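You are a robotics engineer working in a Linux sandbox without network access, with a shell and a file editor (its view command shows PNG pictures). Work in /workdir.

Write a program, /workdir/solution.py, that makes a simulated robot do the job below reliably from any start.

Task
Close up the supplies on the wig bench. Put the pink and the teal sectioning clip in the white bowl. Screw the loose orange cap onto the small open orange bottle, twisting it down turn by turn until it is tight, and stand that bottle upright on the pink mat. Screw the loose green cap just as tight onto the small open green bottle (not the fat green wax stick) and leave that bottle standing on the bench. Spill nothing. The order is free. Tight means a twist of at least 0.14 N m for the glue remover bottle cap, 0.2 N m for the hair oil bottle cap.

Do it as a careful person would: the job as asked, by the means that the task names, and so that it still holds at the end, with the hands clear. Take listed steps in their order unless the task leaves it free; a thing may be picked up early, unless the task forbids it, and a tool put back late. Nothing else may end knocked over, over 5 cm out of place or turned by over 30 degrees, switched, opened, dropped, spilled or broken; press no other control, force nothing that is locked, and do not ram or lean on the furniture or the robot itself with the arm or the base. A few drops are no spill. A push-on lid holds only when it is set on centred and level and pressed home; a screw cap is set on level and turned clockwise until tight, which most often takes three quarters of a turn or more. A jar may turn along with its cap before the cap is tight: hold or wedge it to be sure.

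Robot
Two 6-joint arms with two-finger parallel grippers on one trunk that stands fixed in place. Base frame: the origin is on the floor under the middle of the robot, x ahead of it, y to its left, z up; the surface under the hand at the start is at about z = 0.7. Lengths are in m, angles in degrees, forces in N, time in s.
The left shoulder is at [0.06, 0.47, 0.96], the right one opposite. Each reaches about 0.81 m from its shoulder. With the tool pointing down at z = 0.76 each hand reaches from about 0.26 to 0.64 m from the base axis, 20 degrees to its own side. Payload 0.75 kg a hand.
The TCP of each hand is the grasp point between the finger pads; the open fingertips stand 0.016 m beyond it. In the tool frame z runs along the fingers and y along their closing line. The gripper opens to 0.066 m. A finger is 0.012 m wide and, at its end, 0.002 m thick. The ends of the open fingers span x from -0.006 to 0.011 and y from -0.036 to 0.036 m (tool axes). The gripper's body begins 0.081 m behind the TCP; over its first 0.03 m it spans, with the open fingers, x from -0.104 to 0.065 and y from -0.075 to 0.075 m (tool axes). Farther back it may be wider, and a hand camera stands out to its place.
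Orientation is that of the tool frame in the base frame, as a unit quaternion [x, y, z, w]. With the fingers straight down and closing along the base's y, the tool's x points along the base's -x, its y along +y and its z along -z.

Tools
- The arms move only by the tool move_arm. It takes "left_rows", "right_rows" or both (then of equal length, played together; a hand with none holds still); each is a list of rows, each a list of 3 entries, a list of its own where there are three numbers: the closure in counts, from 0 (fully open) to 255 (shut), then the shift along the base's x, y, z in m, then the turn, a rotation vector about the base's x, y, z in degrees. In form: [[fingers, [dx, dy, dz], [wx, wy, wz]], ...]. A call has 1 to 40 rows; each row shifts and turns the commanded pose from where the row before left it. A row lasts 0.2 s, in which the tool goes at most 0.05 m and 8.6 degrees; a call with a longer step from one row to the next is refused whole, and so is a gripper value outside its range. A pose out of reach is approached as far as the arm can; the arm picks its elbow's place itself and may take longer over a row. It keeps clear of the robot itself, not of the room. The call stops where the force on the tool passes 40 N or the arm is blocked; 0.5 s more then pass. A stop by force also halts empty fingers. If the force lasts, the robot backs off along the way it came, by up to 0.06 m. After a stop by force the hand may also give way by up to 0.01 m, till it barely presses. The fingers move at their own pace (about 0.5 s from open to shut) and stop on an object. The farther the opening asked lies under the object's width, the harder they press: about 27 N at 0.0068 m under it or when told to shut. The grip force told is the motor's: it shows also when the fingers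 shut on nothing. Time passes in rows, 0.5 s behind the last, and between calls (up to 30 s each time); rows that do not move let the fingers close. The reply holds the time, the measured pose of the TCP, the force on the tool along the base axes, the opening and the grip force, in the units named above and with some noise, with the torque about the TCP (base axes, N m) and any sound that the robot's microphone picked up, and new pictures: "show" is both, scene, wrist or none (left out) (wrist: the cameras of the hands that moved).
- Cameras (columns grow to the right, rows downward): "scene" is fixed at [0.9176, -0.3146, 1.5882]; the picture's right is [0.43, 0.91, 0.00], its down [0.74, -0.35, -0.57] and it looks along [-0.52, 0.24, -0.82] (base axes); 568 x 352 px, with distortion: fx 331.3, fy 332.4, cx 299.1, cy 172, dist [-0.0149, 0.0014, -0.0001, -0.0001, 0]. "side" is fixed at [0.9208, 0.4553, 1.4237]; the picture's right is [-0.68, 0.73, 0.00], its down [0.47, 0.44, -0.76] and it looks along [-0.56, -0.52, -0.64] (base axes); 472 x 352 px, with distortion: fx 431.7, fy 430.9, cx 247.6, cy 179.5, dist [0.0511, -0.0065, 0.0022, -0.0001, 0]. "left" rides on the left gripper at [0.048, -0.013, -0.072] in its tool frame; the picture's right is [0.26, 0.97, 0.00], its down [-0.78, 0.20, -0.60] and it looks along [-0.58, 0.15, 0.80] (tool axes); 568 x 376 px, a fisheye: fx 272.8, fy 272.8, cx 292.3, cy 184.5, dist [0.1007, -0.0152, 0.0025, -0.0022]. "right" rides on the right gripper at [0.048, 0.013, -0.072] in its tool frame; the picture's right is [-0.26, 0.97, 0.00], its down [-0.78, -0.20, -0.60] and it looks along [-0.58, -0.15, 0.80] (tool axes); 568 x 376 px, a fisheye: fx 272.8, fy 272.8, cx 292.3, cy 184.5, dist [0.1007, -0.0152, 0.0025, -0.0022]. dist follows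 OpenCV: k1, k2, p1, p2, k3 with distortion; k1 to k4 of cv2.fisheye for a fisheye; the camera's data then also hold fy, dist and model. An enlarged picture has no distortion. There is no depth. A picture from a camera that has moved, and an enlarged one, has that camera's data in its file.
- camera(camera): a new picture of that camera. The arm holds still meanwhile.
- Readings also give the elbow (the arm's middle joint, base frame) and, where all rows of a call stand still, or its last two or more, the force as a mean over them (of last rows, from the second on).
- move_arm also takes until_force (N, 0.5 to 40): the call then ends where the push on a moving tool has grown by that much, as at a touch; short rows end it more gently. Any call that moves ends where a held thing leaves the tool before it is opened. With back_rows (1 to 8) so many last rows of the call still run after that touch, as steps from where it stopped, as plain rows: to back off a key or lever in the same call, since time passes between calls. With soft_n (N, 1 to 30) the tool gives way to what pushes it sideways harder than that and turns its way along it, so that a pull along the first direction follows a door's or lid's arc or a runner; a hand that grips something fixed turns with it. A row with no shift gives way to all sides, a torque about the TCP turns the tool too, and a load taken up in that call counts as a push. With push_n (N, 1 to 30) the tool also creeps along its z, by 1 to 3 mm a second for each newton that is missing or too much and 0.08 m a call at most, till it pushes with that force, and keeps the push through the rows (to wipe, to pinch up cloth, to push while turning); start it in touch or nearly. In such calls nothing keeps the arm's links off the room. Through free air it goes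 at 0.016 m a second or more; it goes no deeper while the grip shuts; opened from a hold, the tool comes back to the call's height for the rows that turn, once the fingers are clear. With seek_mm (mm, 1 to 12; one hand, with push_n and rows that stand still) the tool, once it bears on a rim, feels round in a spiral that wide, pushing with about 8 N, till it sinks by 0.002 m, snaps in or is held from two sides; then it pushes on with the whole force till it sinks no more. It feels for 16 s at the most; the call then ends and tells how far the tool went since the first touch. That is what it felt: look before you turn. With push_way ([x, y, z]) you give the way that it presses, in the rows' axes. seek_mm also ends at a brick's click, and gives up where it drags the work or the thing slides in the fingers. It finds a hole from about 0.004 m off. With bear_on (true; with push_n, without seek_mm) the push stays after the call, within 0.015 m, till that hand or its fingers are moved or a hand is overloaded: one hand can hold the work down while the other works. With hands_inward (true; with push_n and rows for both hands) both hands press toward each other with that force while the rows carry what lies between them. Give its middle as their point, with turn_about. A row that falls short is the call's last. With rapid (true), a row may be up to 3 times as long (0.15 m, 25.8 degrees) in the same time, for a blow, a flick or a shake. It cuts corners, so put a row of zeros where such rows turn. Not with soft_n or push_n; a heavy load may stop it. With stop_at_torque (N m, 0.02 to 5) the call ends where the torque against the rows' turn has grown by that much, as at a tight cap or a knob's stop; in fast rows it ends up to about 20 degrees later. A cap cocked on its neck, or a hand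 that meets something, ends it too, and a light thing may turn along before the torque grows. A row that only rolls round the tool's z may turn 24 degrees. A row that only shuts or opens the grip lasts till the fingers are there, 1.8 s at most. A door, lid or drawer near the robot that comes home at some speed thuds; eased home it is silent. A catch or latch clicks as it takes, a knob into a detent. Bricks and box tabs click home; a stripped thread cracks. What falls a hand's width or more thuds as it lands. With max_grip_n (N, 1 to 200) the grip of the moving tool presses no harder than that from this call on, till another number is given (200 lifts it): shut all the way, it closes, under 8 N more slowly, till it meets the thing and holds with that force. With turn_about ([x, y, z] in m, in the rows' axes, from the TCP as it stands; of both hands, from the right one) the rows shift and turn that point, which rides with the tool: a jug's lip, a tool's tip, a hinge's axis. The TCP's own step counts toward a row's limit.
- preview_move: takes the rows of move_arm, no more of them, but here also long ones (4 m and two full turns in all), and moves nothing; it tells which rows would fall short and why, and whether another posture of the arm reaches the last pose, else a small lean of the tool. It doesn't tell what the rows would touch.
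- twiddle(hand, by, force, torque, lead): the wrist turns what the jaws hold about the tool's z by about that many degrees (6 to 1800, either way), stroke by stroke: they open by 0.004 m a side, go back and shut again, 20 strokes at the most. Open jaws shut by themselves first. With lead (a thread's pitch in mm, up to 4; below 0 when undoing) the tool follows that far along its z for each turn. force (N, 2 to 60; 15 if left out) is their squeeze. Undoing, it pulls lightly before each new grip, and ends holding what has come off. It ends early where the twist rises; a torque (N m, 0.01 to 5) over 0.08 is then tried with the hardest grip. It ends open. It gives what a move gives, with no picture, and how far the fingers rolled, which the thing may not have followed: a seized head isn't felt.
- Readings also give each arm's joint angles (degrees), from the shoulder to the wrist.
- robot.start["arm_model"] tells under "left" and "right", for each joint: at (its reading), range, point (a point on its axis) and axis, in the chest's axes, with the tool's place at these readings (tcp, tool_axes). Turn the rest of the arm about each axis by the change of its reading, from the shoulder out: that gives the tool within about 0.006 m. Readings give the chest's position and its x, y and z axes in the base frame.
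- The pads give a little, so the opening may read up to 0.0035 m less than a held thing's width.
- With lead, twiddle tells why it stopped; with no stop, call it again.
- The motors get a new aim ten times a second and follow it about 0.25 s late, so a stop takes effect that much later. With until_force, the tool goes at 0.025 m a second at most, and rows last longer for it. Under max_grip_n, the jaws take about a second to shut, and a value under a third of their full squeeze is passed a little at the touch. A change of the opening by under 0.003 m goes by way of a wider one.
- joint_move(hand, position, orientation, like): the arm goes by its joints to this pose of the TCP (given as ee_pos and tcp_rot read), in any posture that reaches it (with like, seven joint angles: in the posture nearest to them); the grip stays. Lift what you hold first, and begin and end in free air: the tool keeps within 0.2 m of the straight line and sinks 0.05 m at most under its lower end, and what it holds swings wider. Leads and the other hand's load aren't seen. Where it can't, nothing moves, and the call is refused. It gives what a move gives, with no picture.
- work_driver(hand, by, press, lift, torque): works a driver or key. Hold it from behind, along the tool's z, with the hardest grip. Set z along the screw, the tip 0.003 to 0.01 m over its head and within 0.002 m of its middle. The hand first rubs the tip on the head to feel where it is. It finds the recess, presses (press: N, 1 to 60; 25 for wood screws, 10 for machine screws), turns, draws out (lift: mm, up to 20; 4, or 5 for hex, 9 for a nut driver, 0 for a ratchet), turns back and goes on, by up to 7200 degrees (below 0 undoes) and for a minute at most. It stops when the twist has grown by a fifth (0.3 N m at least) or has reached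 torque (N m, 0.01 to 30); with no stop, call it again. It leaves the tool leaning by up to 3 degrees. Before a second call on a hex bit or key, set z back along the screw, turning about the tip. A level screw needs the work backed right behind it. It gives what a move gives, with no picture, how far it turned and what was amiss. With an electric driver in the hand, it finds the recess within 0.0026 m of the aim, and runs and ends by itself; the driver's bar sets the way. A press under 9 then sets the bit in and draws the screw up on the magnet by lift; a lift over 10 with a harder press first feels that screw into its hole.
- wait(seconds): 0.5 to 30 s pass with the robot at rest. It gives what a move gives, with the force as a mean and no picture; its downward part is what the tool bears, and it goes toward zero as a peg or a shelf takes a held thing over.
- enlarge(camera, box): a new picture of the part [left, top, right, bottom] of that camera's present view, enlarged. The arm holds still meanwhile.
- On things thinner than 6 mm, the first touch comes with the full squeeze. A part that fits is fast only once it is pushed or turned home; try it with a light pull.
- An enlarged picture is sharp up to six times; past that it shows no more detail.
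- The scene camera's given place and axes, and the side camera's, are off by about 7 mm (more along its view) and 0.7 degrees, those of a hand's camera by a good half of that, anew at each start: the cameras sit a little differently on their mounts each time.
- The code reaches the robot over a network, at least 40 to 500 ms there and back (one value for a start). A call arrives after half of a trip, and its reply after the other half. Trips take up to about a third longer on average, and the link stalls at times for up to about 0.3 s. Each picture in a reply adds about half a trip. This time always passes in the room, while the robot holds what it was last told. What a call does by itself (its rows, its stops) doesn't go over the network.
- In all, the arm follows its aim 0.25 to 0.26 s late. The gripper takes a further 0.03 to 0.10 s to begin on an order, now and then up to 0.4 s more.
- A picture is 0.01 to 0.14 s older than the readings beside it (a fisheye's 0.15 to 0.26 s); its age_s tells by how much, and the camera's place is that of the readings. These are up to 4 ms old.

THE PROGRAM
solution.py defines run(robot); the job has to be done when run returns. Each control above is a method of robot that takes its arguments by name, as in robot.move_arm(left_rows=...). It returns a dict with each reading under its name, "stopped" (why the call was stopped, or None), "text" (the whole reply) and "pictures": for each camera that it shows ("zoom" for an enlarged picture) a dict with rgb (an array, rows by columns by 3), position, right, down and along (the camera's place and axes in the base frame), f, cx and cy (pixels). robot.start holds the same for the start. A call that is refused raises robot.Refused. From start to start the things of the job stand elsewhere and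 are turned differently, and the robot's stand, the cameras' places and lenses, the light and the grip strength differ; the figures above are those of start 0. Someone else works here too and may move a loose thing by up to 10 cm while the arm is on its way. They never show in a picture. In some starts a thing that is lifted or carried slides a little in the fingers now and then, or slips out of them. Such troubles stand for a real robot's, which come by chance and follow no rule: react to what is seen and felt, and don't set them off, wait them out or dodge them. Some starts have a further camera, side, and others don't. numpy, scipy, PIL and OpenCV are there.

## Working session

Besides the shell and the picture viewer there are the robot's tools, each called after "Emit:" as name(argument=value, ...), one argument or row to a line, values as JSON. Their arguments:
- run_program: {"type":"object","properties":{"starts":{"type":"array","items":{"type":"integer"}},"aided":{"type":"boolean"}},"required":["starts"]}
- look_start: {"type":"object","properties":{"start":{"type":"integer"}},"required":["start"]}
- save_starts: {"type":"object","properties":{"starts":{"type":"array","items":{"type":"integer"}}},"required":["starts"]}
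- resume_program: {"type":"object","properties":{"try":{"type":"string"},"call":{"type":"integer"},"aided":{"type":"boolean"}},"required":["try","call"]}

Start 0 reads:
clock: 0.0
left_ee_pos: [0.3656, 0.2029, 1.0338]
left_tcp_rot: [0.001, 1.0, 0.003, -0.004]
left_ft_force: [-0.4, -0.5, 0.1]
left_moment: [-0.05, -0.01, -0.01]
left_width: 0.0659
left_gripper_force: 0.2
left_joint angles: [41.1, 9.5, 0.0, 82.9, 0.1, 88.3, 40.9]
left_elbow: [0.1421, 0.399, 1.2458]
right_ee_pos: [0.3363, -0.1098, 1.0271]
right_tcp_rot: [0.0, 1.0, -0.005, -0.004]
right_ft_force: [0.3, -1.1, -0.2]
right_moment: [0.03, 0.01, 0.01]
right_width: 0.0659
right_gripper_force: 0.0
right_joint angles: [52.5, 19.5, 0.0, 69.7, -0.1, 91.6, 52.4]
right_elbow: [0.155, -0.346, 1.2232]
chest position: [-0.0001, -0.0002, 0.9601]
chest axes: [[1.0, 0.0, 0.0], [0.0, 1.0, 0.0], [0.0, 0.0, 1.0]]
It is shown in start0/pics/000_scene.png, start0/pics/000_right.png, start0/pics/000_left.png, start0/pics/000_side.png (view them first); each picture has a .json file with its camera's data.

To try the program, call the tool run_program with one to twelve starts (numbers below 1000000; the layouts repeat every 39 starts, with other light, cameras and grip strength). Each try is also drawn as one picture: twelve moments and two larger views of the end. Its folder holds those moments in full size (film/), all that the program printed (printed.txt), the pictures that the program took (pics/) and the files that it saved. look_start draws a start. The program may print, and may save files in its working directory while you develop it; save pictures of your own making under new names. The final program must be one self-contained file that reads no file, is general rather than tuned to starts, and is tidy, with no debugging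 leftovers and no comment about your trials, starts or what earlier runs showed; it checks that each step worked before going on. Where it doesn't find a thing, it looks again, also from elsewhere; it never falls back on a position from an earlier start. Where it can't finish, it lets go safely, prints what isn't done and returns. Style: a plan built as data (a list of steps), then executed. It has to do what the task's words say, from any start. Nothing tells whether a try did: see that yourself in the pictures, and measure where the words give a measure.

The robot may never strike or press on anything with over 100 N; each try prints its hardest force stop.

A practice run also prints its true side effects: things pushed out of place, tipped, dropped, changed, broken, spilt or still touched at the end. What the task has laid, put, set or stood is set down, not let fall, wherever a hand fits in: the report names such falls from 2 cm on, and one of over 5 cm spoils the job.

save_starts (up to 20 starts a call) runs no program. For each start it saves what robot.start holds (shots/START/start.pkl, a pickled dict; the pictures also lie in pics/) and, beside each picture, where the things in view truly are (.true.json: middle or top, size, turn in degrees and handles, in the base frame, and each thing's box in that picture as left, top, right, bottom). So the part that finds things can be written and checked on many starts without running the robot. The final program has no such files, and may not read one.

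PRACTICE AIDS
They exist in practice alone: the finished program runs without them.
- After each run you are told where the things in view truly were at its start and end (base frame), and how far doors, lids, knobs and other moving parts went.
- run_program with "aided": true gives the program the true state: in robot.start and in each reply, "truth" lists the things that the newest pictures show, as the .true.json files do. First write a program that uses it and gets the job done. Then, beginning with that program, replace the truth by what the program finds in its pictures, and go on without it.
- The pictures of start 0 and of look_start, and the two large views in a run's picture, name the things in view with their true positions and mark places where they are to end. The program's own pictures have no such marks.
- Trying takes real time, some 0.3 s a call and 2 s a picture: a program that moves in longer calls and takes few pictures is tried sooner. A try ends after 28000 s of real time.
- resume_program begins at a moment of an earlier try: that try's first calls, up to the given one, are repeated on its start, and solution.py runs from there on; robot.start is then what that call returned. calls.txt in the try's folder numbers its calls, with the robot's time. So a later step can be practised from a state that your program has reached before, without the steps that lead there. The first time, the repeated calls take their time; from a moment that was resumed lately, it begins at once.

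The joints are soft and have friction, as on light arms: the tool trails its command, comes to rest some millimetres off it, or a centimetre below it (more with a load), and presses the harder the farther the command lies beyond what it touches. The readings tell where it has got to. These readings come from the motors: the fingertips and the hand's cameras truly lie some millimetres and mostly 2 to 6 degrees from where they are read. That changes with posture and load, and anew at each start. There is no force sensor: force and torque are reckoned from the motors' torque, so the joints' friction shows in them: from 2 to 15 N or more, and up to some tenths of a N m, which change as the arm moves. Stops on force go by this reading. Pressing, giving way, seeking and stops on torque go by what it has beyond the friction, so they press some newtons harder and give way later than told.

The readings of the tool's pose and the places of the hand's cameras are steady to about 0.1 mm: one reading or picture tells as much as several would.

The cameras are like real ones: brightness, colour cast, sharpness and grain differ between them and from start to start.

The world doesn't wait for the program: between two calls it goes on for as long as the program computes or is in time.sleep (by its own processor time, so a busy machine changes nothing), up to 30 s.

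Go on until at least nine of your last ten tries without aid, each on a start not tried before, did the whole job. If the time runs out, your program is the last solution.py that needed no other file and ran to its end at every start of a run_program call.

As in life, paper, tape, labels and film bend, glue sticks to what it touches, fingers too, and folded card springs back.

```bash
cd /workdir; ls -laR . | head -50; nproc; free -g; python3 -c "import cv2, numpy, scipy; print(cv2.__version__, numpy.__version__, scipy.__version__)"; for f in start0/pics/*.json; do echo $f; cat $f; echo; done
```

```text
.:
total 16
drwxr-xr-x  4 agent agent 4096 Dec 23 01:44 .
drwxr-xr-x 22 root  root  4096 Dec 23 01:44 ..
drwxr-xr-x  2 agent agent 4096 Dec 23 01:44 pics
drwxr-xr-x  3 agent agent 4096 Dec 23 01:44 start0

./pics:
total 8
drwxr-xr-x 2 agent agent 4096 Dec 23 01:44 .
drwxr-xr-x 4 agent agent 4096 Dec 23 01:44 ..

./start0:
total 12
drwxr-xr-x 3 agent agent 4096 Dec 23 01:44 .
drwxr-xr-x 4 agent agent 4096 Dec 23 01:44 ..
drwxr-xr-x 2 agent agent 4096 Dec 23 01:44 pics

./start0/pics:
total 1172
drwxr-xr-x 2 agent agent   4096 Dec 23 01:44 .
drwxr-xr-x 3 agent agent   4096 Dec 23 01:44 ..
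-rw-r--r-- 1 agent agent    275 Jan  1  1970 000_left.json
-rw-r--r-- 1 agent agent 310889 Jan  1  1970 000_left.png
-rw-r--r-- 1 agent agent    277 Jan  1  1970 000_right.json
-rw-r--r-- 1 agent agent 301955 Jan  1  1970 000_right.png
-rw-r--r-- 1 agent agent    277 Jan  1  1970 000_scene.json
-rw-r--r-- 1 agent agent 312487 Jan  1  1970 000_scene.png
-rw-r--r-- 1 agent agent    277 Jan  1  1970 000_side.json
-rw-r--r-- 1 agent agent 244741 Jan  1  1970 000_side.png
2
               total        used        free      shared  buff/cache   available
Mem:               3           0           3           0           0           3
Swap:              0           0           0
4.12.0 2.3.5 1.16.1
start0/pics/000_left.json
{"position": [0.3191, 0.1895, 1.1063], "right": [-0.2529, 0.9675, 0.0083], "down": [0.7816, 0.1993, 0.5911], "along": [0.5702, 0.1559, -0.8066], "f": 272.8, "cx": 292.3, "cy": 184.5, "fy": 272.8, "dist": [0.1007, -0.0152, 0.0025, -0.0022], "model": "fisheye", "age_s": 0.205}
start0/pics/000_right.json
{"position": [0.2882, -0.0965, 1.0991], "right": [0.256, 0.9666, -0.0123], "down": [0.7793, -0.1988, 0.5942], "along": [0.5719, -0.1617, -0.8042], "f": 272.8, "cx": 292.3, "cy": 184.5, "fy": 272.8, "dist": [0.1007, -0.0152, 0.0025, -0.0022], "model": "fisheye", "age_s": 0.203}
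start0/pics/000_scene.json
{"position": [0.9176, -0.3146, 1.5882], "right": [0.4251, 0.9051, 0.0], "down": [0.7416, -0.3483, -0.5734], "along": [-0.519, 0.2437, -0.8193], "f": 331.3, "cx": 299.1, "cy": 172.0, "fy": 332.4, "dist": [-0.0149, 0.0014, -0.0001, -0.0001, 0], "model": "radial", "age_s": 0.089}
start0/pics/000_side.json
{"position": [0.9208, 0.4553, 1.4237], "right": [-0.6799, 0.7333, 0.0], "down": [0.4727, 0.4383, -0.7645], "along": [-0.5606, -0.5198, -0.6446], "f": 431.7, "cx": 247.6, "cy": 179.5, "fy": 430.9, "dist": [0.0511, -0.0065, 0.0022, -0.0001, 0], "model": "radial", "age_s": 0.107}
```

View /workdir/start0/pics/000_scene.png

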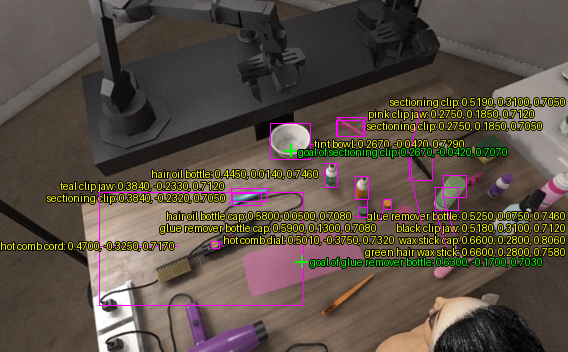

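View /workdir/start0/pics/000_right.png

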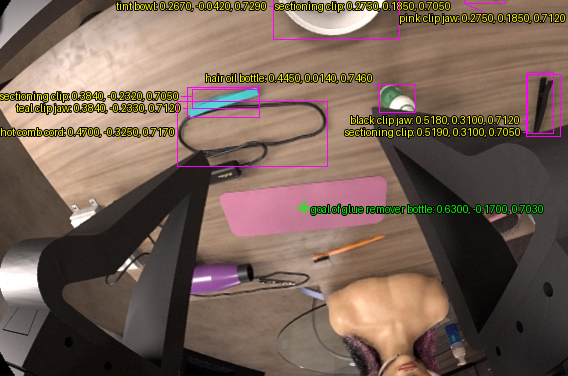

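View /workdir/start0/pics/000_left.png

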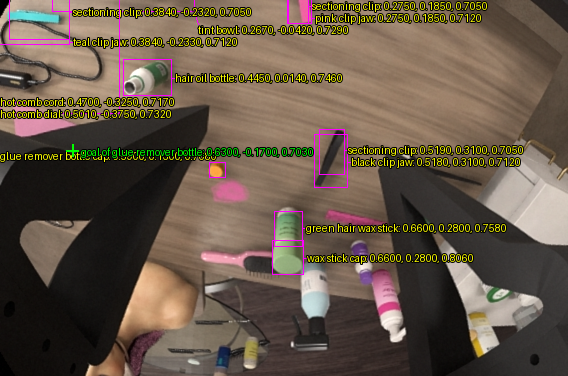

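View /workdir/start0/pics/000_side.png

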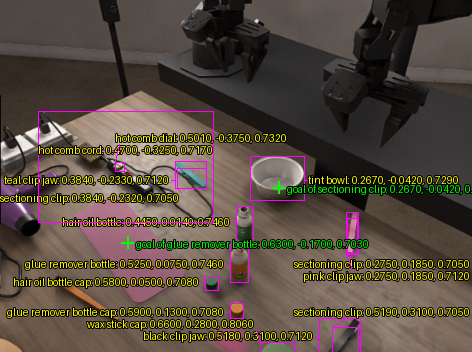

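Emit:
save_starts(
  starts=[0,1,2,3,4,5,6,7,8,9,10,11,12,13,14,15,16,17,18,19],
)

```text
shots/0: start.pkl, pics/000_scene.true.json, pics/000_right.true.json, pics/000_left.true.json, pics/000_side.true.json
shots/1: start.pkl, pics/000_scene.true.json, pics/000_right.true.json, pics/000_left.true.json, pics/000_side.true.json
shots/2: start.pkl, pics/000_scene.true.json, pics/000_right.true.json, pics/000_left.true.json, pics/000_side.true.json
shots/3: start.pkl, pics/000_scene.true.json, pics/000_right.true.json, pics/000_left.true.json, pics/000_side.true.json
shots/4: start.pkl, pics/000_scene.true.json, pics/000_right.true.json, pics/000_left.true.json, pics/000_side.true.json
shots/5: start.pkl, pics/000_scene.true.json, pics/000_right.true.json, pics/000_left.true.json, pics/000_side.true.json
shots/6: start.pkl, pics/000_scene.true.json, pics/000_right.true.json, pics/000_left.true.json, pics/000_side.true.json
shots/7: start.pkl, pics/000_scene.true.json, pics/000_right.true.json, pics/000_left.true.json, pics/000_side.true.json
shots/8: start.pkl, pics/000_scene.true.json, pics/000_right.true.json, pics/000_left.true.json, pics/000_side.true.json
shots/9: start.pkl, pics/000_scene.true.json, pics/000_right.true.json, pics/000_left.true.json, pics/000_side.true.json
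shots/10: start.pkl, pics/000_scene.true.json, pics/000_right.true.json, pics/000_left.true.json, pics/000_side.true.json
shots/11: start.pkl, pics/000_scene.true.json, pics/000_right.true.json, pics/000_left.true.json, pics/000_side.true.json
shots/12: start.pkl, pics/000_scene.true.json, pics/000_right.true.json, pics/000_left.true.json, pics/000_side.true.json
shots/13: start.pkl, pics/000_scene.true.json, pics/000_right.true.json, pics/000_left.true.json, pics/000_side.true.json
shots/14: start.pkl, pics/000_scene.true.json, pics/000_right.true.json, pics/000_left.true.json, pics/000_side.true.json
shots/15: start.pkl, pics/000_scene.true.json, pics/000_right.true.json, pics/000_left.true.json, pics/000_side.true.json
shots/16: start.pkl, pics/000_scene.true.json, pics/000_right.true.json, pics/000_left.true.json, pics/000_side.true.json
shots/17: start.pkl, pics/000_scene.true.json, pics/000_right.true.json, pics/000_left.true.json, pics/000_side.true.json
shots/18: start.pkl, pics/000_scene.true.json, pics/000_right.true.json, pics/000_left.true.json, pics/000_side.true.json
shots/19: start.pkl, pics/000_scene.true.json, pics/000_right.true.json, pics/000_left.true.json, pics/000_side.true.json
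```

```bash
cd /workdir; ls shots shots/0 shots/0/pics; cat shots/0/pics/*scene.true.json
```

```text
shots:
0
1
10
11
12
13
14
15
16
17
18
19
2
3
4
5
6
7
8
9

shots/0:
pics
start.pkl

shots/0/pics:
000_left.json
000_left.png
000_left.true.json
000_right.json
000_right.png
000_right.true.json
000_scene.json
000_scene.png
000_scene.true.json
000_side.json
000_side.png
000_side.true.json
{"time_s": 0.0, "things": [{"name": "sectioning clip", "centre": [0.275, 0.185, 0.705], "size": [0.11, 0.015, 0.01], "yaw": 26.0, "tilt": 0, "foot_top_z": [0.7, 0.71], "box": [336, 120, 363, 136]}, {"name": "tint bowl", "centre": [0.267, -0.042, 0.729], "size": [0.132, 0.129, 0.057], "yaw": -1.0, "tilt": 0, "foot_top_z": [0.7, 0.757], "box": [270, 123, 310, 159]}, {"name": "sectioning clip", "centre": [0.384, -0.232, 0.705], "size": [0.11, 0.015, 0.01], "yaw": 88.0, "tilt": 0, "foot_top_z": [0.7, 0.71], "box": [232, 193, 261, 205]}, {"name": "glue remover bottle", "centre": [0.525, 0.075, 0.746], "size": [0.034, 0.034, 0.093], "yaw": 12.0, "tilt": 0, "foot_top_z": [0.7, 0.793], "box": [355, 176, 368, 199]}, {"name": "heat mat", "top": [0.63, -0.17, 0.703], "size": [0.31, 0.116], "yaw": 82.0}, {"name": "hair oil bottle", "centre": [0.445, 0.014, 0.746], "size": [0.034, 0.034, 0.093], "yaw": 90.0, "tilt": 0, "foot_top_z": [0.7, 0.793], "box": [325, 163, 337, 187]}, {"name": "pink clip jaw", "centre": [0.275, 0.185, 0.712], "handles": [[0.23, 0.162, 0.721]], "moves": "turns", "axis": [0.44, -0.9, 0.0], "pivot": [0.253, 0.174, 0.71], "now": -0.0, "shut_open": [0.0, 28.0], "box": [337, 117, 364, 136]}, {"name": "teal clip jaw", "centre": [0.384, -0.233, 0.712], "handles": [[0.382, -0.283, 0.721]], "moves": "turns", "axis": [1.0, -0.03, 0.0], "pivot": [0.383, -0.257, 0.71], "now": -0.0, "shut_open":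 [0.0, 28.0], "box": [231, 188, 267, 201]}, {"name": "black clip jaw", "centre": [0.518, 0.31, 0.712], "handles": [[0.468, 0.31, 0.721]], "moves": "turns", "axis": [-0.02, -1.0, 0.0], "pivot": [0.494, 0.31, 0.71], "now": -0.0, "shut_open": [0.0, 28.0], "box": [411, 151, 432, 180]}, {"name": "sectioning clip", "centre": [0.519, 0.31, 0.705], "size": [0.11, 0.015, 0.01], "yaw": -1.0, "tilt": 0, "foot_top_z": [0.7, 0.71], "box": [409, 154, 432, 180]}, {"name": "wax stick cap", "centre": [0.66, 0.28, 0.806], "size": [0.049, 0.049, 0.034], "yaw": -78.0, "tilt": 0, "foot_top_z": [0.789, 0.823], "box": [443, 175, 466, 197]}, {"name": "hot comb cord", "centre": [0.47, -0.325, 0.717], "corners": [[0.55, -0.652, 0.788], [0.466, -0.093, 0.703], [0.431, -0.104, 0.703], [0.55, -0.652, 0.788]], "top_z": 0.81, "box": [99, 192, 303, 305]}, {"name": "glue remover bottle cap", "centre": [0.59, 0.13, 0.708], "size": [0.024, 0.024, 0.016], "yaw": -90.0, "tilt": 0, "foot_top_z": [0.7, 0.716], "box": [383, 199, 391, 209]}, {"name": "green hair wax stick", "centre": [0.66, 0.28, 0.758], "size": [0.046, 0.046, 0.093], "yaw": -78.0, "tilt": 0, "foot_top_z": [0.712, 0.805], "box": [435, 187, 458, 210]}, {"name": "hair oil bottle cap", "centre": [0.58, 0.05, 0.708], "size": [0.024, 0.024, 0.016], "yaw": -90.0, "tilt": 0, "foot_top_z": [0.7, 0.716], "box": [358, 207, 367, 217]}, {"name": "hot comb dial", "centre": [0.501, -0.375, 0.732], "handles": [[0.501, -0.375, 0.735]], "moves": "turns", "axis": [-0.01, -0.01, -1.0], "pivot": [0.501, -0.375, 0.731], "now": 0.0, "shut_open": [0.0, 240.0], "box": [211, 241, 219, 248]}]}
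```

Emit:
save_starts(
  starts=[20,21,22,23,24,25,26,27,28,29,30,31,32,33,34,35,36,37,38,39],
)

```text
shots/20: start.pkl, pics/000_scene.true.json, pics/000_right.true.json, pics/000_left.true.json, pics/000_side.true.json
shots/21: start.pkl, pics/000_scene.true.json, pics/000_right.true.json, pics/000_left.true.json, pics/000_side.true.json
shots/22: start.pkl, pics/000_scene.true.json, pics/000_right.true.json, pics/000_left.true.json, pics/000_side.true.json
shots/23: start.pkl, pics/000_scene.true.json, pics/000_right.true.json, pics/000_left.true.json, pics/000_side.true.json
shots/24: start.pkl, pics/000_scene.true.json, pics/000_right.true.json, pics/000_left.true.json, pics/000_side.true.json
shots/25: start.pkl, pics/000_scene.true.json, pics/000_right.true.json, pics/000_left.true.json, pics/000_side.true.json
shots/26: start.pkl, pics/000_scene.true.json, pics/000_right.true.json, pics/000_left.true.json, pics/000_side.true.json
shots/27: start.pkl, pics/000_scene.true.json, pics/000_right.true.json, pics/000_left.true.json, pics/000_side.true.json
shots/28: start.pkl, pics/000_scene.true.json, pics/000_right.true.json, pics/000_left.true.json, pics/000_side.true.json
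shots/29: start.pkl, pics/000_scene.true.json, pics/000_right.true.json, pics/000_left.true.json, pics/000_side.true.json
shots/30: start.pkl, pics/000_scene.true.json, pics/000_right.true.json, pics/000_left.true.json, pics/000_side.true.json
shots/31: start.pkl, pics/000_scene.true.json, pics/000_right.true.json, pics/000_left.true.json, pics/000_side.true.json
shots/32: start.pkl, pics/000_scene.true.json, pics/000_right.true.json, pics/000_left.true.json, pics/000_side.true.json
shots/33: start.pkl, pics/000_scene.true.json, pics/000_right.true.json, pics/000_left.true.json, pics/000_side.true.json
shots/34: start.pkl, pics/000_scene.true.json, pics/000_right.true.json, pics/000_left.true.json, pics/000_side.true.json
shots/35: start.pkl, pics/000_scene.true.json, pics/000_right.true.json, pics/000_left.true.json, pics/000_side.true.json
shots/36: start.pkl, pics/000_scene.true.json, pics/000_right.true.json, pics/000_left.true.json, pics/000_side.true.json
shots/37: start.pkl, pics/000_scene.true.json, pics/000_right.true.json, pics/000_left.true.json, pics/000_side.true.json
shots/38: start.pkl, pics/000_scene.true.json, pics/000_right.true.json, pics/000_left.true.json, pics/000_side.true.json
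shots/39: start.pkl, pics/000_scene.true.json, pics/000_right.true.json, pics/000_left.true.json, pics/000_side.true.json
```

```bash
cd /workdir; python3 -c "
import pickle,numpy as np
d=pickle.load(open('shots/0/start.pkl','rb'))
for k,v in d.items():
    if k=='pictures':
        for c,p in v.items(): print(c,{a:(b if a!='rgb' else b.shape) for a,b in p.items()})
    else: print(k,v)
"
```

```text
stopped None
text clock: 0.0
left_ee_pos: [0.3656, 0.2029, 1.0338]
left_tcp_rot: [0.001, 1.0, 0.003, -0.004]
left_ft_force: [-0.4, -0.5, 0.1]
left_moment: [-0.05, -0.01, -0.01]
left_width: 0.0659
left_gripper_force: 0.2
left_joint angles: [41.1, 9.5, 0.0, 82.9, 0.1, 88.3, 40.9]
left_elbow: [0.1421, 0.399, 1.2458]
right_ee_pos: [0.3363, -0.1098, 1.0271]
right_tcp_rot: [0.0, 1.0, -0.005, -0.004]
right_ft_force: [0.3, -1.1, -0.2]
right_moment: [0.03, 0.01, 0.01]
right_width: 0.0659
right_gripper_force: 0.0
right_joint angles: [52.5, 19.5, 0.0, 69.7, -0.1, 91.6, 52.4]
right_elbow: [0.155, -0.346, 1.2232]
chest position: [-0.0001, -0.0002, 0.9601]
chest axes: [[1.0, 0.0, 0.0], [0.0, 1.0, 0.0], [0.0, 0.0, 1.0]]
clock 0.0
left_ee_pos [0.3656, 0.2029, 1.0338]
left_tcp_rot [0.001, 1.0, 0.003, -0.004]
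left_ft_force [-0.4, -0.5, 0.1]
left_moment [-0.05, -0.01, -0.01]
left_width 0.0659
left_gripper_force 0.2
left_joint angles [41.1, 9.5, 0.0, 82.9, 0.1, 88.3, 40.9]
left_elbow [0.1421, 0.399, 1.2458]
right_ee_pos [0.3363, -0.1098, 1.0271]
right_tcp_rot [0.0, 1.0, -0.005, -0.004]
right_ft_force [0.3, -1.1, -0.2]
right_moment [0.03, 0.01, 0.01]
right_width 0.0659
right_gripper_force 0.0
right_joint angles [52.5, 19.5, 0.0, 69.7, -0.1, 91.6, 52.4]
right_elbow [0.155, -0.346, 1.2232]
chest position [-0.0001, -0.0002, 0.9601]
chest axes [[1.0, 0.0, 0.0], [0.0, 1.0, 0.0], [0.0, 0.0, 1.0]]
scene {'position': array([ 0.9176, -0.3146,  1.5882]), 'right': array([0.4251, 0.9051, 0.    ]), 'down': array([ 0.7416, -0.3483, -0.5734]), 'along': array([-0.519 ,  0.2437, -0.8193]), 'f': 331.3, 'cx': 299.1, 'cy': 172.0, 'fy': 332.4, 'dist': array([-0.0149,  0.0014, -0.0001, -0.0001,  0.    ]), 'model': 'radial', 'age_s': 0.089, 'rgb': (352, 568, 3)}
right {'position': array([ 0.2882, -0.0965,  1.0991]), 'right': array([ 0.256 ,  0.9666, -0.0123]), 'down': array([ 0.7793, -0.1988,  0.5942]), 'along': array([ 0.5719, -0.1617, -0.8042]), 'f': 272.8, 'cx': 292.3, 'cy': 184.5, 'fy': 272.8, 'dist': array([ 0.1007, -0.0152,  0.0025, -0.0022]), 'model': 'fisheye', 'age_s': 0.203, 'rgb': (376, 568, 3)}
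left {'position': array([0.3191, 0.1895, 1.1063]), 'right': array([-0.2529,  0.9675,  0.0083]), 'down': array([0.7816, 0.1993, 0.5911]), 'along': array([ 0.5702,  0.1559, -0.8066]), 'f': 272.8, 'cx': 292.3, 'cy': 184.5, 'fy': 272.8, 'dist': array([ 0.1007, -0.0152,  0.0025, -0.0022]), 'model': 'fisheye', 'age_s': 0.205, 'rgb': (376, 568, 3)}
side {'position': array([0.9208, 0.4553, 1.4237]), 'right': array([-0.6799,  0.7333,  0.    ]), 'down': array([ 0.4727,  0.4383, -0.7645]), 'along': array([-0.5606, -0.5198, -0.6446]), 'f': 431.7, 'cx': 247.6, 'cy': 179.5, 'fy': 430.9, 'dist': array([ 0.0511, -0.0065,  0.0022, -0.0001,  0.    ]), 'model': 'radial', 'age_s': 0.107, 'rgb': (352, 472, 3)}
arm_model {'left': {'at': [41.1, 9.51, 0.0, 82.88, 0.13, 88.28, 40.92], 'range': [[-175.0, 175.0], [-104.0, 70.0], [0.0, 0.0], [2.0, 178.0], [-175.0, 175.0], [-105.0, 126.0], [-175.0, 175.0]], 'point': [[0.06, 0.47, -0.048], [0.06, 0.47, 0.0], [0.06, 0.47, 0.0], [0.1416, 0.3988, 0.286], [0.2922, 0.2675, 0.2777], [0.3675, 0.2018, 0.2735], [0.3664, 0.2024, 0.1688]], 'axis': [[0.0, 0.0, -1.0], [0.6573, 0.7536, 0.0], [0.0, 0.0, 0.0], [0.6573, 0.7536, 0.0], [-0.753, 0.6567, 0.0417], [0.6572, 0.7537, -0.0023], [0.0103, -0.0059, 0.9999]], 'slides': [False, False, False, False, False, False, False], 'tcp': [0.3655, 0.203, 0.0738], 'tool_axes': [[-1.0, 0.0021, 0.0096], [0.0022, 1.0, 0.0059], [-0.0095, 0.0059, -0.9999]]}, 'right': {'at': [52.54, 19.55, 0.0, 69.66, -0.06, 91.57, 52.45], 'range': [[-175.0, 175.0], [-104.0, 70.0], [0.0, 0.0], [2.0, 178.0], [-175.0, 175.0], [-105.0, 126.0], [-175.0, 175.0]], 'point': [[0.06, -0.47, -0.0481], [0.06, -0.47, 0.0], [0.06, -0.47, 0.0], [0.1552, -0.3458, 0.2628], [0.2768, -0.1871, 0.2656], [0.3377, -0.1077, 0.2669], [0.3369, -0.1089, 0.1622]], 'axis': [[0.0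, 0.0, 1.0], [-0.7937, 0.6083, 0.0], [0.0, 0.0, 0.0], [-0.7937, 0.6083, 0.0], [0.6082, 0.7937, 0.0139], [-0.7937, 0.6083, -0.001], [-0.0074, -0.0113, -0.9999]], 'slides': [False, False, False, False, False, False, False], 'tcp': [0.3363, -0.1099, 0.0672], 'tool_axes': [[-1.0, -0.0006, 0.0066], [-0.0007, 0.9999, -0.0113], [-0.0066, -0.0113, -0.9999]]}}
```

```bash
cd /workdir; mkdir -p dev view; cat > dev/common.py <<'E'
import pickle, json, glob, numpy as np, cv2, os
def load(s):
    d=pickle.load(open(f'/workdir/shots/{s}/start.pkl','rb'))
    return d
def truth(s):
    T={}
    clips=[]
    for f in glob.glob(f'/workdir/shots/{s}/pics/*.true.json'):
        for t in json.load(open(f))['things']:
            if t['name']=='sectioning clip': clips.append(t)
            else: T[t['name']]=t
    for c in ('pink','teal','black'):
        j=T.get(c+' clip jaw')
        if j and clips:
            T[c]=min(clips,key=lambda t:np.linalg.norm(np.array(t['centre'])-j['centre']))
    return T
E
python3 - <<'E'
import sys; sys.path.insert(0,'/workdir/dev')
from common import *
names=set()
for s in range(40):
    T=truth(s); d=load(s); names|=set(T)
    def f(n,yaw=False):
        t=T.get(n)
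        if not t: return 'None'.ljust(14)
        c=t.get('centre',t.get('top'))
        return '%.2f,%5.2f'%(c[0],c[1])+('/%4d'%t['yaw'] if yaw else '')
    print('%2d'%s,'P',f('pink',1),'T',f('teal',1),'K',f('black'),'bowl',f('tint bowl'),'OB',f('glue remover bottle'),'OC',f('glue remover bottle cap'),'GB',f('hair oil bottle'),'GC',f('hair oil bottle cap'),'mat',f('heat mat',1),'wax',f('green hair wax stick'))
print(names)
for s in range(40):
    T=truth(s); d=load(s)
    print(s,list(d['pictures']),d['pictures']['scene']['position'],d['pictures']['scene']['f'],d['pictures']['scene']['rgb'].shape,d['pictures']['left']['f'],d['pictures']['left']['rgb'].shape,d['left_ee_pos'],d['right_ee_pos'],d['chest position'],[T[n]['size'] for n in ('tint bowl','glue remover bottle','hair oil bottle cap','pink')],T['tint bowl']['foot_top_z'])
E
```

```text
 0 P 0.28, 0.18/  26 T 0.38,-0.23/  88 K 0.52, 0.31 bowl 0.27,-0.04 OB 0.53, 0.07 OC 0.59, 0.13 GB 0.45, 0.01 GC 0.58, 0.05 mat 0.63,-0.17/  82 wax 0.66, 0.28
 1 P 0.31, 0.27/ 123 T 0.30,-0.21/  14 K 0.52, 0.36 bowl 0.26,-0.09 OB 0.49, 0.22 OC 0.59, 0.18 GB 0.51, 0.07 GC 0.58, 0.10 mat 0.63,-0.12/  82 wax 0.66, 0.33
 2 P 0.38, 0.21/ -50 T 0.29,-0.02/-178 K 0.47, 0.36 bowl 0.24, 0.12 OB 0.48, 0.28 OC 0.54, 0.18 GB 0.40, 0.05 GC None           mat 0.58,-0.12/  82 wax 0.61, 0.33
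 3 P 0.27, 0.22/  90 T 0.27,-0.11/-155 K 0.52, 0.36 bowl 0.25, 0.07 OB 0.45, 0.27 OC 0.59, 0.18 GB 0.47, 0.04 GC 0.58, 0.10 mat 0.63,-0.12/  82 wax 0.66, 0.33
 4 P 0.32,-0.09/-108 T 0.29,-0.48/   8 K 0.57, 0.01 bowl 0.30,-0.34 OB 0.55,-0.23 OC None           GB 0.55,-0.35 GC None           mat 0.68,-0.47/  82 wax None          
 5 P 0.40, 0.33/  37 T 0.31,-0.23/-174 K 0.52, 0.36 bowl 0.26, 0.00 OB 0.54, 0.26 OC 0.59, 0.18 GB 0.48, 0.05 GC 0.58, 0.10 mat 0.63,-0.12/  82 wax 0.66, 0.33
 6 P 0.42, 0.14/ 137 T 0.39,-0.18/ 146 K 0.52, 0.36 bowl 0.26,-0.01 OB 0.54, 0.21 OC 0.59, 0.18 GB 0.52, 0.05 GC 0.58, 0.10 mat 0.63,-0.12/  82 wax 0.66, 0.33
 7 P 0.38, 0.21/ 161 T 0.52,-0.02/ -82 K 0.25, 0.48 bowl 0.28, 0.06 OB 0.33, 0.32 OC 0.43, 0.40 GB 0.48, 0.18 GC 0.48, 0.34 mat 0.67, 0.22/ 127 wax 0.38, 0.56
 8 P 0.43,-0.20/   6 T 0.29,-0.59/-171 K 0.57,-0.09 bowl 0.32,-0.41 OB 0.60,-0.18 OC None           GB 0.53,-0.40 GC 0.63,-0.35 mat 0.68,-0.57/  82 wax None          
 9 P 0.28, 0.21/ -40 T 0.41,-0.20/ 112 K 0.52, 0.36 bowl 0.27, 0.03 OB 0.53, 0.25 OC 0.59, 0.18 GB 0.45, 0.09 GC 0.58, 0.10 mat 0.63,-0.12/  82 wax 0.66, 0.33
10 P 0.26, 0.23/  25 T 0.36,-0.28/-139 K 0.52, 0.36 bowl 0.33, 0.01 OB 0.53, 0.22 OC 0.59, 0.18 GB 0.46, 0.04 GC 0.58, 0.10 mat 0.63,-0.12/  82 wax 0.66, 0.33
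11 P 0.34, 0.12/-171 T 0.28,-0.17/ -77 K 0.52, 0.36 bowl 0.30, 0.00 OB 0.48, 0.14 OC 0.59, 0.18 GB 0.51, 0.07 GC 0.58, 0.10 mat 0.63,-0.12/  82 wax 0.66, 0.33
12 P 0.30, 0.29/-129 T 0.32,-0.10/  -4 K 0.52, 0.36 bowl 0.26,-0.01 OB 0.44, 0.16 OC 0.59, 0.18 GB 0.45,-0.01 GC 0.58, 0.10 mat 0.63,-0.12/  82 wax 0.66, 0.33
13 P 0.39, 0.07/ -89 T 0.34,-0.19/ -46 K None           bowl 0.26, 0.10 OB 0.47, 0.23 OC 0.59, 0.18 GB 0.47, 0.03 GC 0.58, 0.10 mat 0.63,-0.12/  82 wax None          
14 P 0.30,-0.16/-165 T 0.29,-0.64/ -79 K 0.57,-0.09 bowl 0.40,-0.38 OB 0.57,-0.21 OC None           GB 0.57,-0.36 GC None           mat 0.68,-0.57/  82 wax None          
15 P 0.26, 0.14/-148 T 0.36,-0.30/ -49 K 0.52, 0.31 bowl 0.25,-0.08 OB 0.46, 0.14 OC 0.59, 0.13 GB 0.45,-0.06 GC 0.58, 0.05 mat 0.63,-0.17/  82 wax None          
16 P 0.42, 0.04/-121 T 0.23,-0.22/  66 K None           bowl 0.37,-0.13 OB 0.54,-0.15 OC None           GB 0.50,-0.29 GC 0.62,-0.27 mat 0.50,-0.46/  37 wax None          
17 P 0.26, 0.27/ 180 T 0.32,-0.22/-140 K 0.52, 0.36 bowl 0.28, 0.02 OB 0.56, 0.23 OC 0.59, 0.18 GB 0.47, 0.07 GC 0.58, 0.10 mat 0.63,-0.12/  82 wax 0.66, 0.33
18 P 0.44, 0.19/ 112 T 0.33,-0.17/  94 K 0.52, 0.36 bowl 0.27, 0.02 OB 0.51, 0.19 OC 0.59, 0.18 GB 0.51, 0.07 GC 0.58, 0.10 mat 0.63,-0.12/  82 wax None          
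19 P 0.45, 0.14/ -93 T 0.29,-0.18/ 119 K 0.52, 0.36 bowl 0.31, 0.05 OB 0.50, 0.19 OC 0.59, 0.18 GB 0.46, 0.05 GC 0.58, 0.10 mat 0.63,-0.12/  82 wax None          
20 P 0.43, 0.27/ 137 T 0.31,-0.16/  -1 K 0.43, 0.27 bowl 0.25,-0.01 OB 0.49, 0.12 OC 0.59, 0.18 GB 0.48, 0.04 GC 0.58, 0.10 mat 0.63,-0.12/  82 wax None          
21 P 0.49, 0.24/  65 T 0.33,-0.21/ -36 K 0.52, 0.36 bowl 0.37,-0.01 OB 0.54, 0.15 OC 0.59, 0.18 GB 0.51, 0.07 GC 0.58, 0.10 mat 0.63,-0.12/  82 wax 0.66, 0.33
22 P 0.41, 0.25/ 137 T 0.25,-0.20/ 101 K 0.52, 0.36 bowl 0.31, 0.07 OB 0.54, 0.23 OC None           GB 0.46, 0.01 GC 0.58, 0.10 mat 0.63,-0.12/  82 wax None          
23 P 0.41, 0.15/ 169 T 0.26,-0.29/ -69 K 0.52, 0.31 bowl 0.25,-0.03 OB 0.54, 0.13 OC 0.59, 0.13 GB 0.47, 0.00 GC 0.58, 0.05 mat 0.63,-0.17/  82 wax 0.66, 0.28
24 P 0.51, 0.01/ -65 T 0.24,-0.21/ 122 K None           bowl 0.34,-0.14 OB 0.65,-0.16 OC None           GB 0.45,-0.26 GC 0.62,-0.27 mat 0.50,-0.46/  37 wax None          
25 P 0.27, 0.26/-113 T 0.40,-0.13/ 111 K 0.52, 0.36 bowl 0.32, 0.01 OB 0.48, 0.27 OC 0.59, 0.18 GB 0.49, 0.07 GC 0.58, 0.10 mat 0.63,-0.12/  82 wax 0.66, 0.33
26 P 0.38, 0.19/ 167 T 0.29,-0.30/-151 K 0.38, 0.19 bowl 0.30, 0.06 OB 0.44, 0.12 OC 0.54, 0.13 GB 0.46, 0.03 GC 0.53, 0.05 mat 0.58,-0.17/  82 wax None          
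27 P 0.29, 0.18/ -70 T 0.30,-0.27/-107 K 0.47, 0.31 bowl 0.28,-0.05 OB 0.49, 0.22 OC 0.54, 0.13 GB 0.41, 0.01 GC 0.53, 0.05 mat 0.58,-0.17/  82 wax None          
28 P 0.37, 0.15/ 133 T 0.33,-0.33/-130 K 0.52, 0.31 bowl 0.24,-0.06 OB 0.52, 0.14 OC 0.59, 0.13 GB 0.45, 0.01 GC 0.58, 0.05 mat 0.63,-0.17/  82 wax 0.66, 0.28
29 P 0.46, 0.05/ -94 T 0.30,-0.09/-113 K 0.52, 0.36 bowl 0.25, 0.07 OB 0.50, 0.23 OC 0.59, 0.18 GB 0.52, 0.03 GC 0.58, 0.10 mat 0.63,-0.12/  82 wax None          
30 P 0.41, 0.18/ 116 T 0.35,-0.25/ -94 K 0.47, 0.26 bowl 0.28,-0.02 OB 0.41, 0.03 OC 0.54, 0.08 GB 0.43,-0.12 GC 0.53, 0.00 mat 0.58,-0.22/  82 wax 0.61, 0.23
31 P 0.41, 0.26/  86 T 0.26,-0.23/ 156 K 0.52, 0.31 bowl 0.37,-0.04 OB 0.45, 0.08 OC 0.59, 0.13 GB 0.52, 0.01 GC 0.58, 0.05 mat 0.63,-0.17/  82 wax 0.66, 0.28
32 P 0.32, 0.19/-142 T 0.40,-0.07/  28 K 0.25, 0.48 bowl 0.37, 0.09 OB 0.32, 0.34 OC 0.43, 0.40 GB 0.45, 0.21 GC 0.48, 0.34 mat 0.67, 0.22/ 127 wax 0.38, 0.56
33 P 0.30, 0.15/ -45 T 0.25,-0.20/ -77 K 0.52, 0.36 bowl 0.29,-0.05 OB 0.48, 0.18 OC 0.59, 0.18 GB 0.47,-0.01 GC 0.58, 0.10 mat 0.63,-0.12/  82 wax None          
34 P 0.31, 0.28/  26 T 0.28,-0.08/ -71 K 0.52, 0.36 bowl 0.31, 0.07 OB 0.52, 0.17 OC 0.59, 0.18 GB 0.45, 0.03 GC 0.58, 0.10 mat 0.63,-0.12/  82 wax 0.66, 0.33
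35 P 0.40, 0.26/  76 T 0.29,-0.07/-178 K 0.52, 0.36 bowl 0.29, 0.07 OB 0.52, 0.14 OC 0.59, 0.18 GB 0.49, 0.05 GC None           mat 0.63,-0.12/  82 wax 0.66, 0.33
36 P 0.28, 0.23/  50 T 0.34,-0.38/ -64 K 0.47, 0.26 bowl 0.30,-0.01 OB 0.47, 0.12 OC 0.54, 0.08 GB 0.43,-0.10 GC 0.53, 0.00 mat 0.58,-0.22/  82 wax 0.61, 0.23
37 P 0.41, 0.17/ -98 T 0.29,-0.12/-140 K 0.52, 0.36 bowl 0.28, 0.11 OB 0.53, 0.25 OC 0.59, 0.18 GB 0.53, 0.04 GC 0.58, 0.10 mat 0.63,-0.12/  82 wax 0.66, 0.33
38 P 0.36, 0.13/ 164 T 0.36,-0.09/-177 K 0.52, 0.36 bowl 0.28, 0.01 OB 0.54, 0.16 OC 0.59, 0.18 GB 0.46, 0.03 GC 0.58, 0.10 mat 0.63,-0.12/  82 wax 0.66, 0.33
39 P 0.28, 0.18/  26 T 0.38,-0.23/  88 K 0.52, 0.31 bowl 0.27,-0.04 OB 0.53, 0.07 OC 0.59, 0.13 GB 0.45, 0.01 GC 0.58, 0.05 mat 0.63,-0.17/  82 wax 0.66, 0.28
{'black', 'heat mat', 'hot comb dial', 'sponge', 'teal clip jaw', 'green wax stick twist base', 'black clip jaw', 'pink', 'lace glue bottle cap', 'teal', 'tail comb', 'electric hot comb', 'hair oil bottle', 'tint brush', 'glue remover bottle cap', 'glue remover bottle', 'hair oil bottle cap', 'spray trigger', 'pink clip jaw', 'wax stick cap', 'silicone heat mat', 'green hair wax stick', 'tint bowl', 'hot comb cord'}
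0 ['scene', 'right', 'left', 'side'] [ 0.9176 -0.3146  1.5882] 331.3 (352, 568, 3) 272.8 (376, 568, 3) [0.3656, 0.2029, 1.0338] [0.3363, -0.1098, 1.0271] [-0.0001, -0.0002, 0.9601] [[0.132, 0.129, 0.057], [0.034, 0.034, 0.093], [0.024, 0.024, 0.016], [0.11, 0.015, 0.01]] [0.7, 0.757]
1 ['scene', 'right', 'left', 'side'] [ 0.3383 -0.9547  1.7259] 483.6 (352, 568, 3) 272.8 (376, 568, 3) [0.3516, 0.2269, 1.0455] [0.278, -0.084, 1.0498] [0.0001, -0.0, 0.96] [[0.132, 0.129, 0.057], [0.034, 0.034, 0.093], [0.024, 0.024, 0.016], [0.11, 0.015, 0.01]] [0.7, 0.757]Traceback (most recent call last):
  File "<stdin>", line 15, in <module>
KeyError: 'hair oil bottle cap'
```

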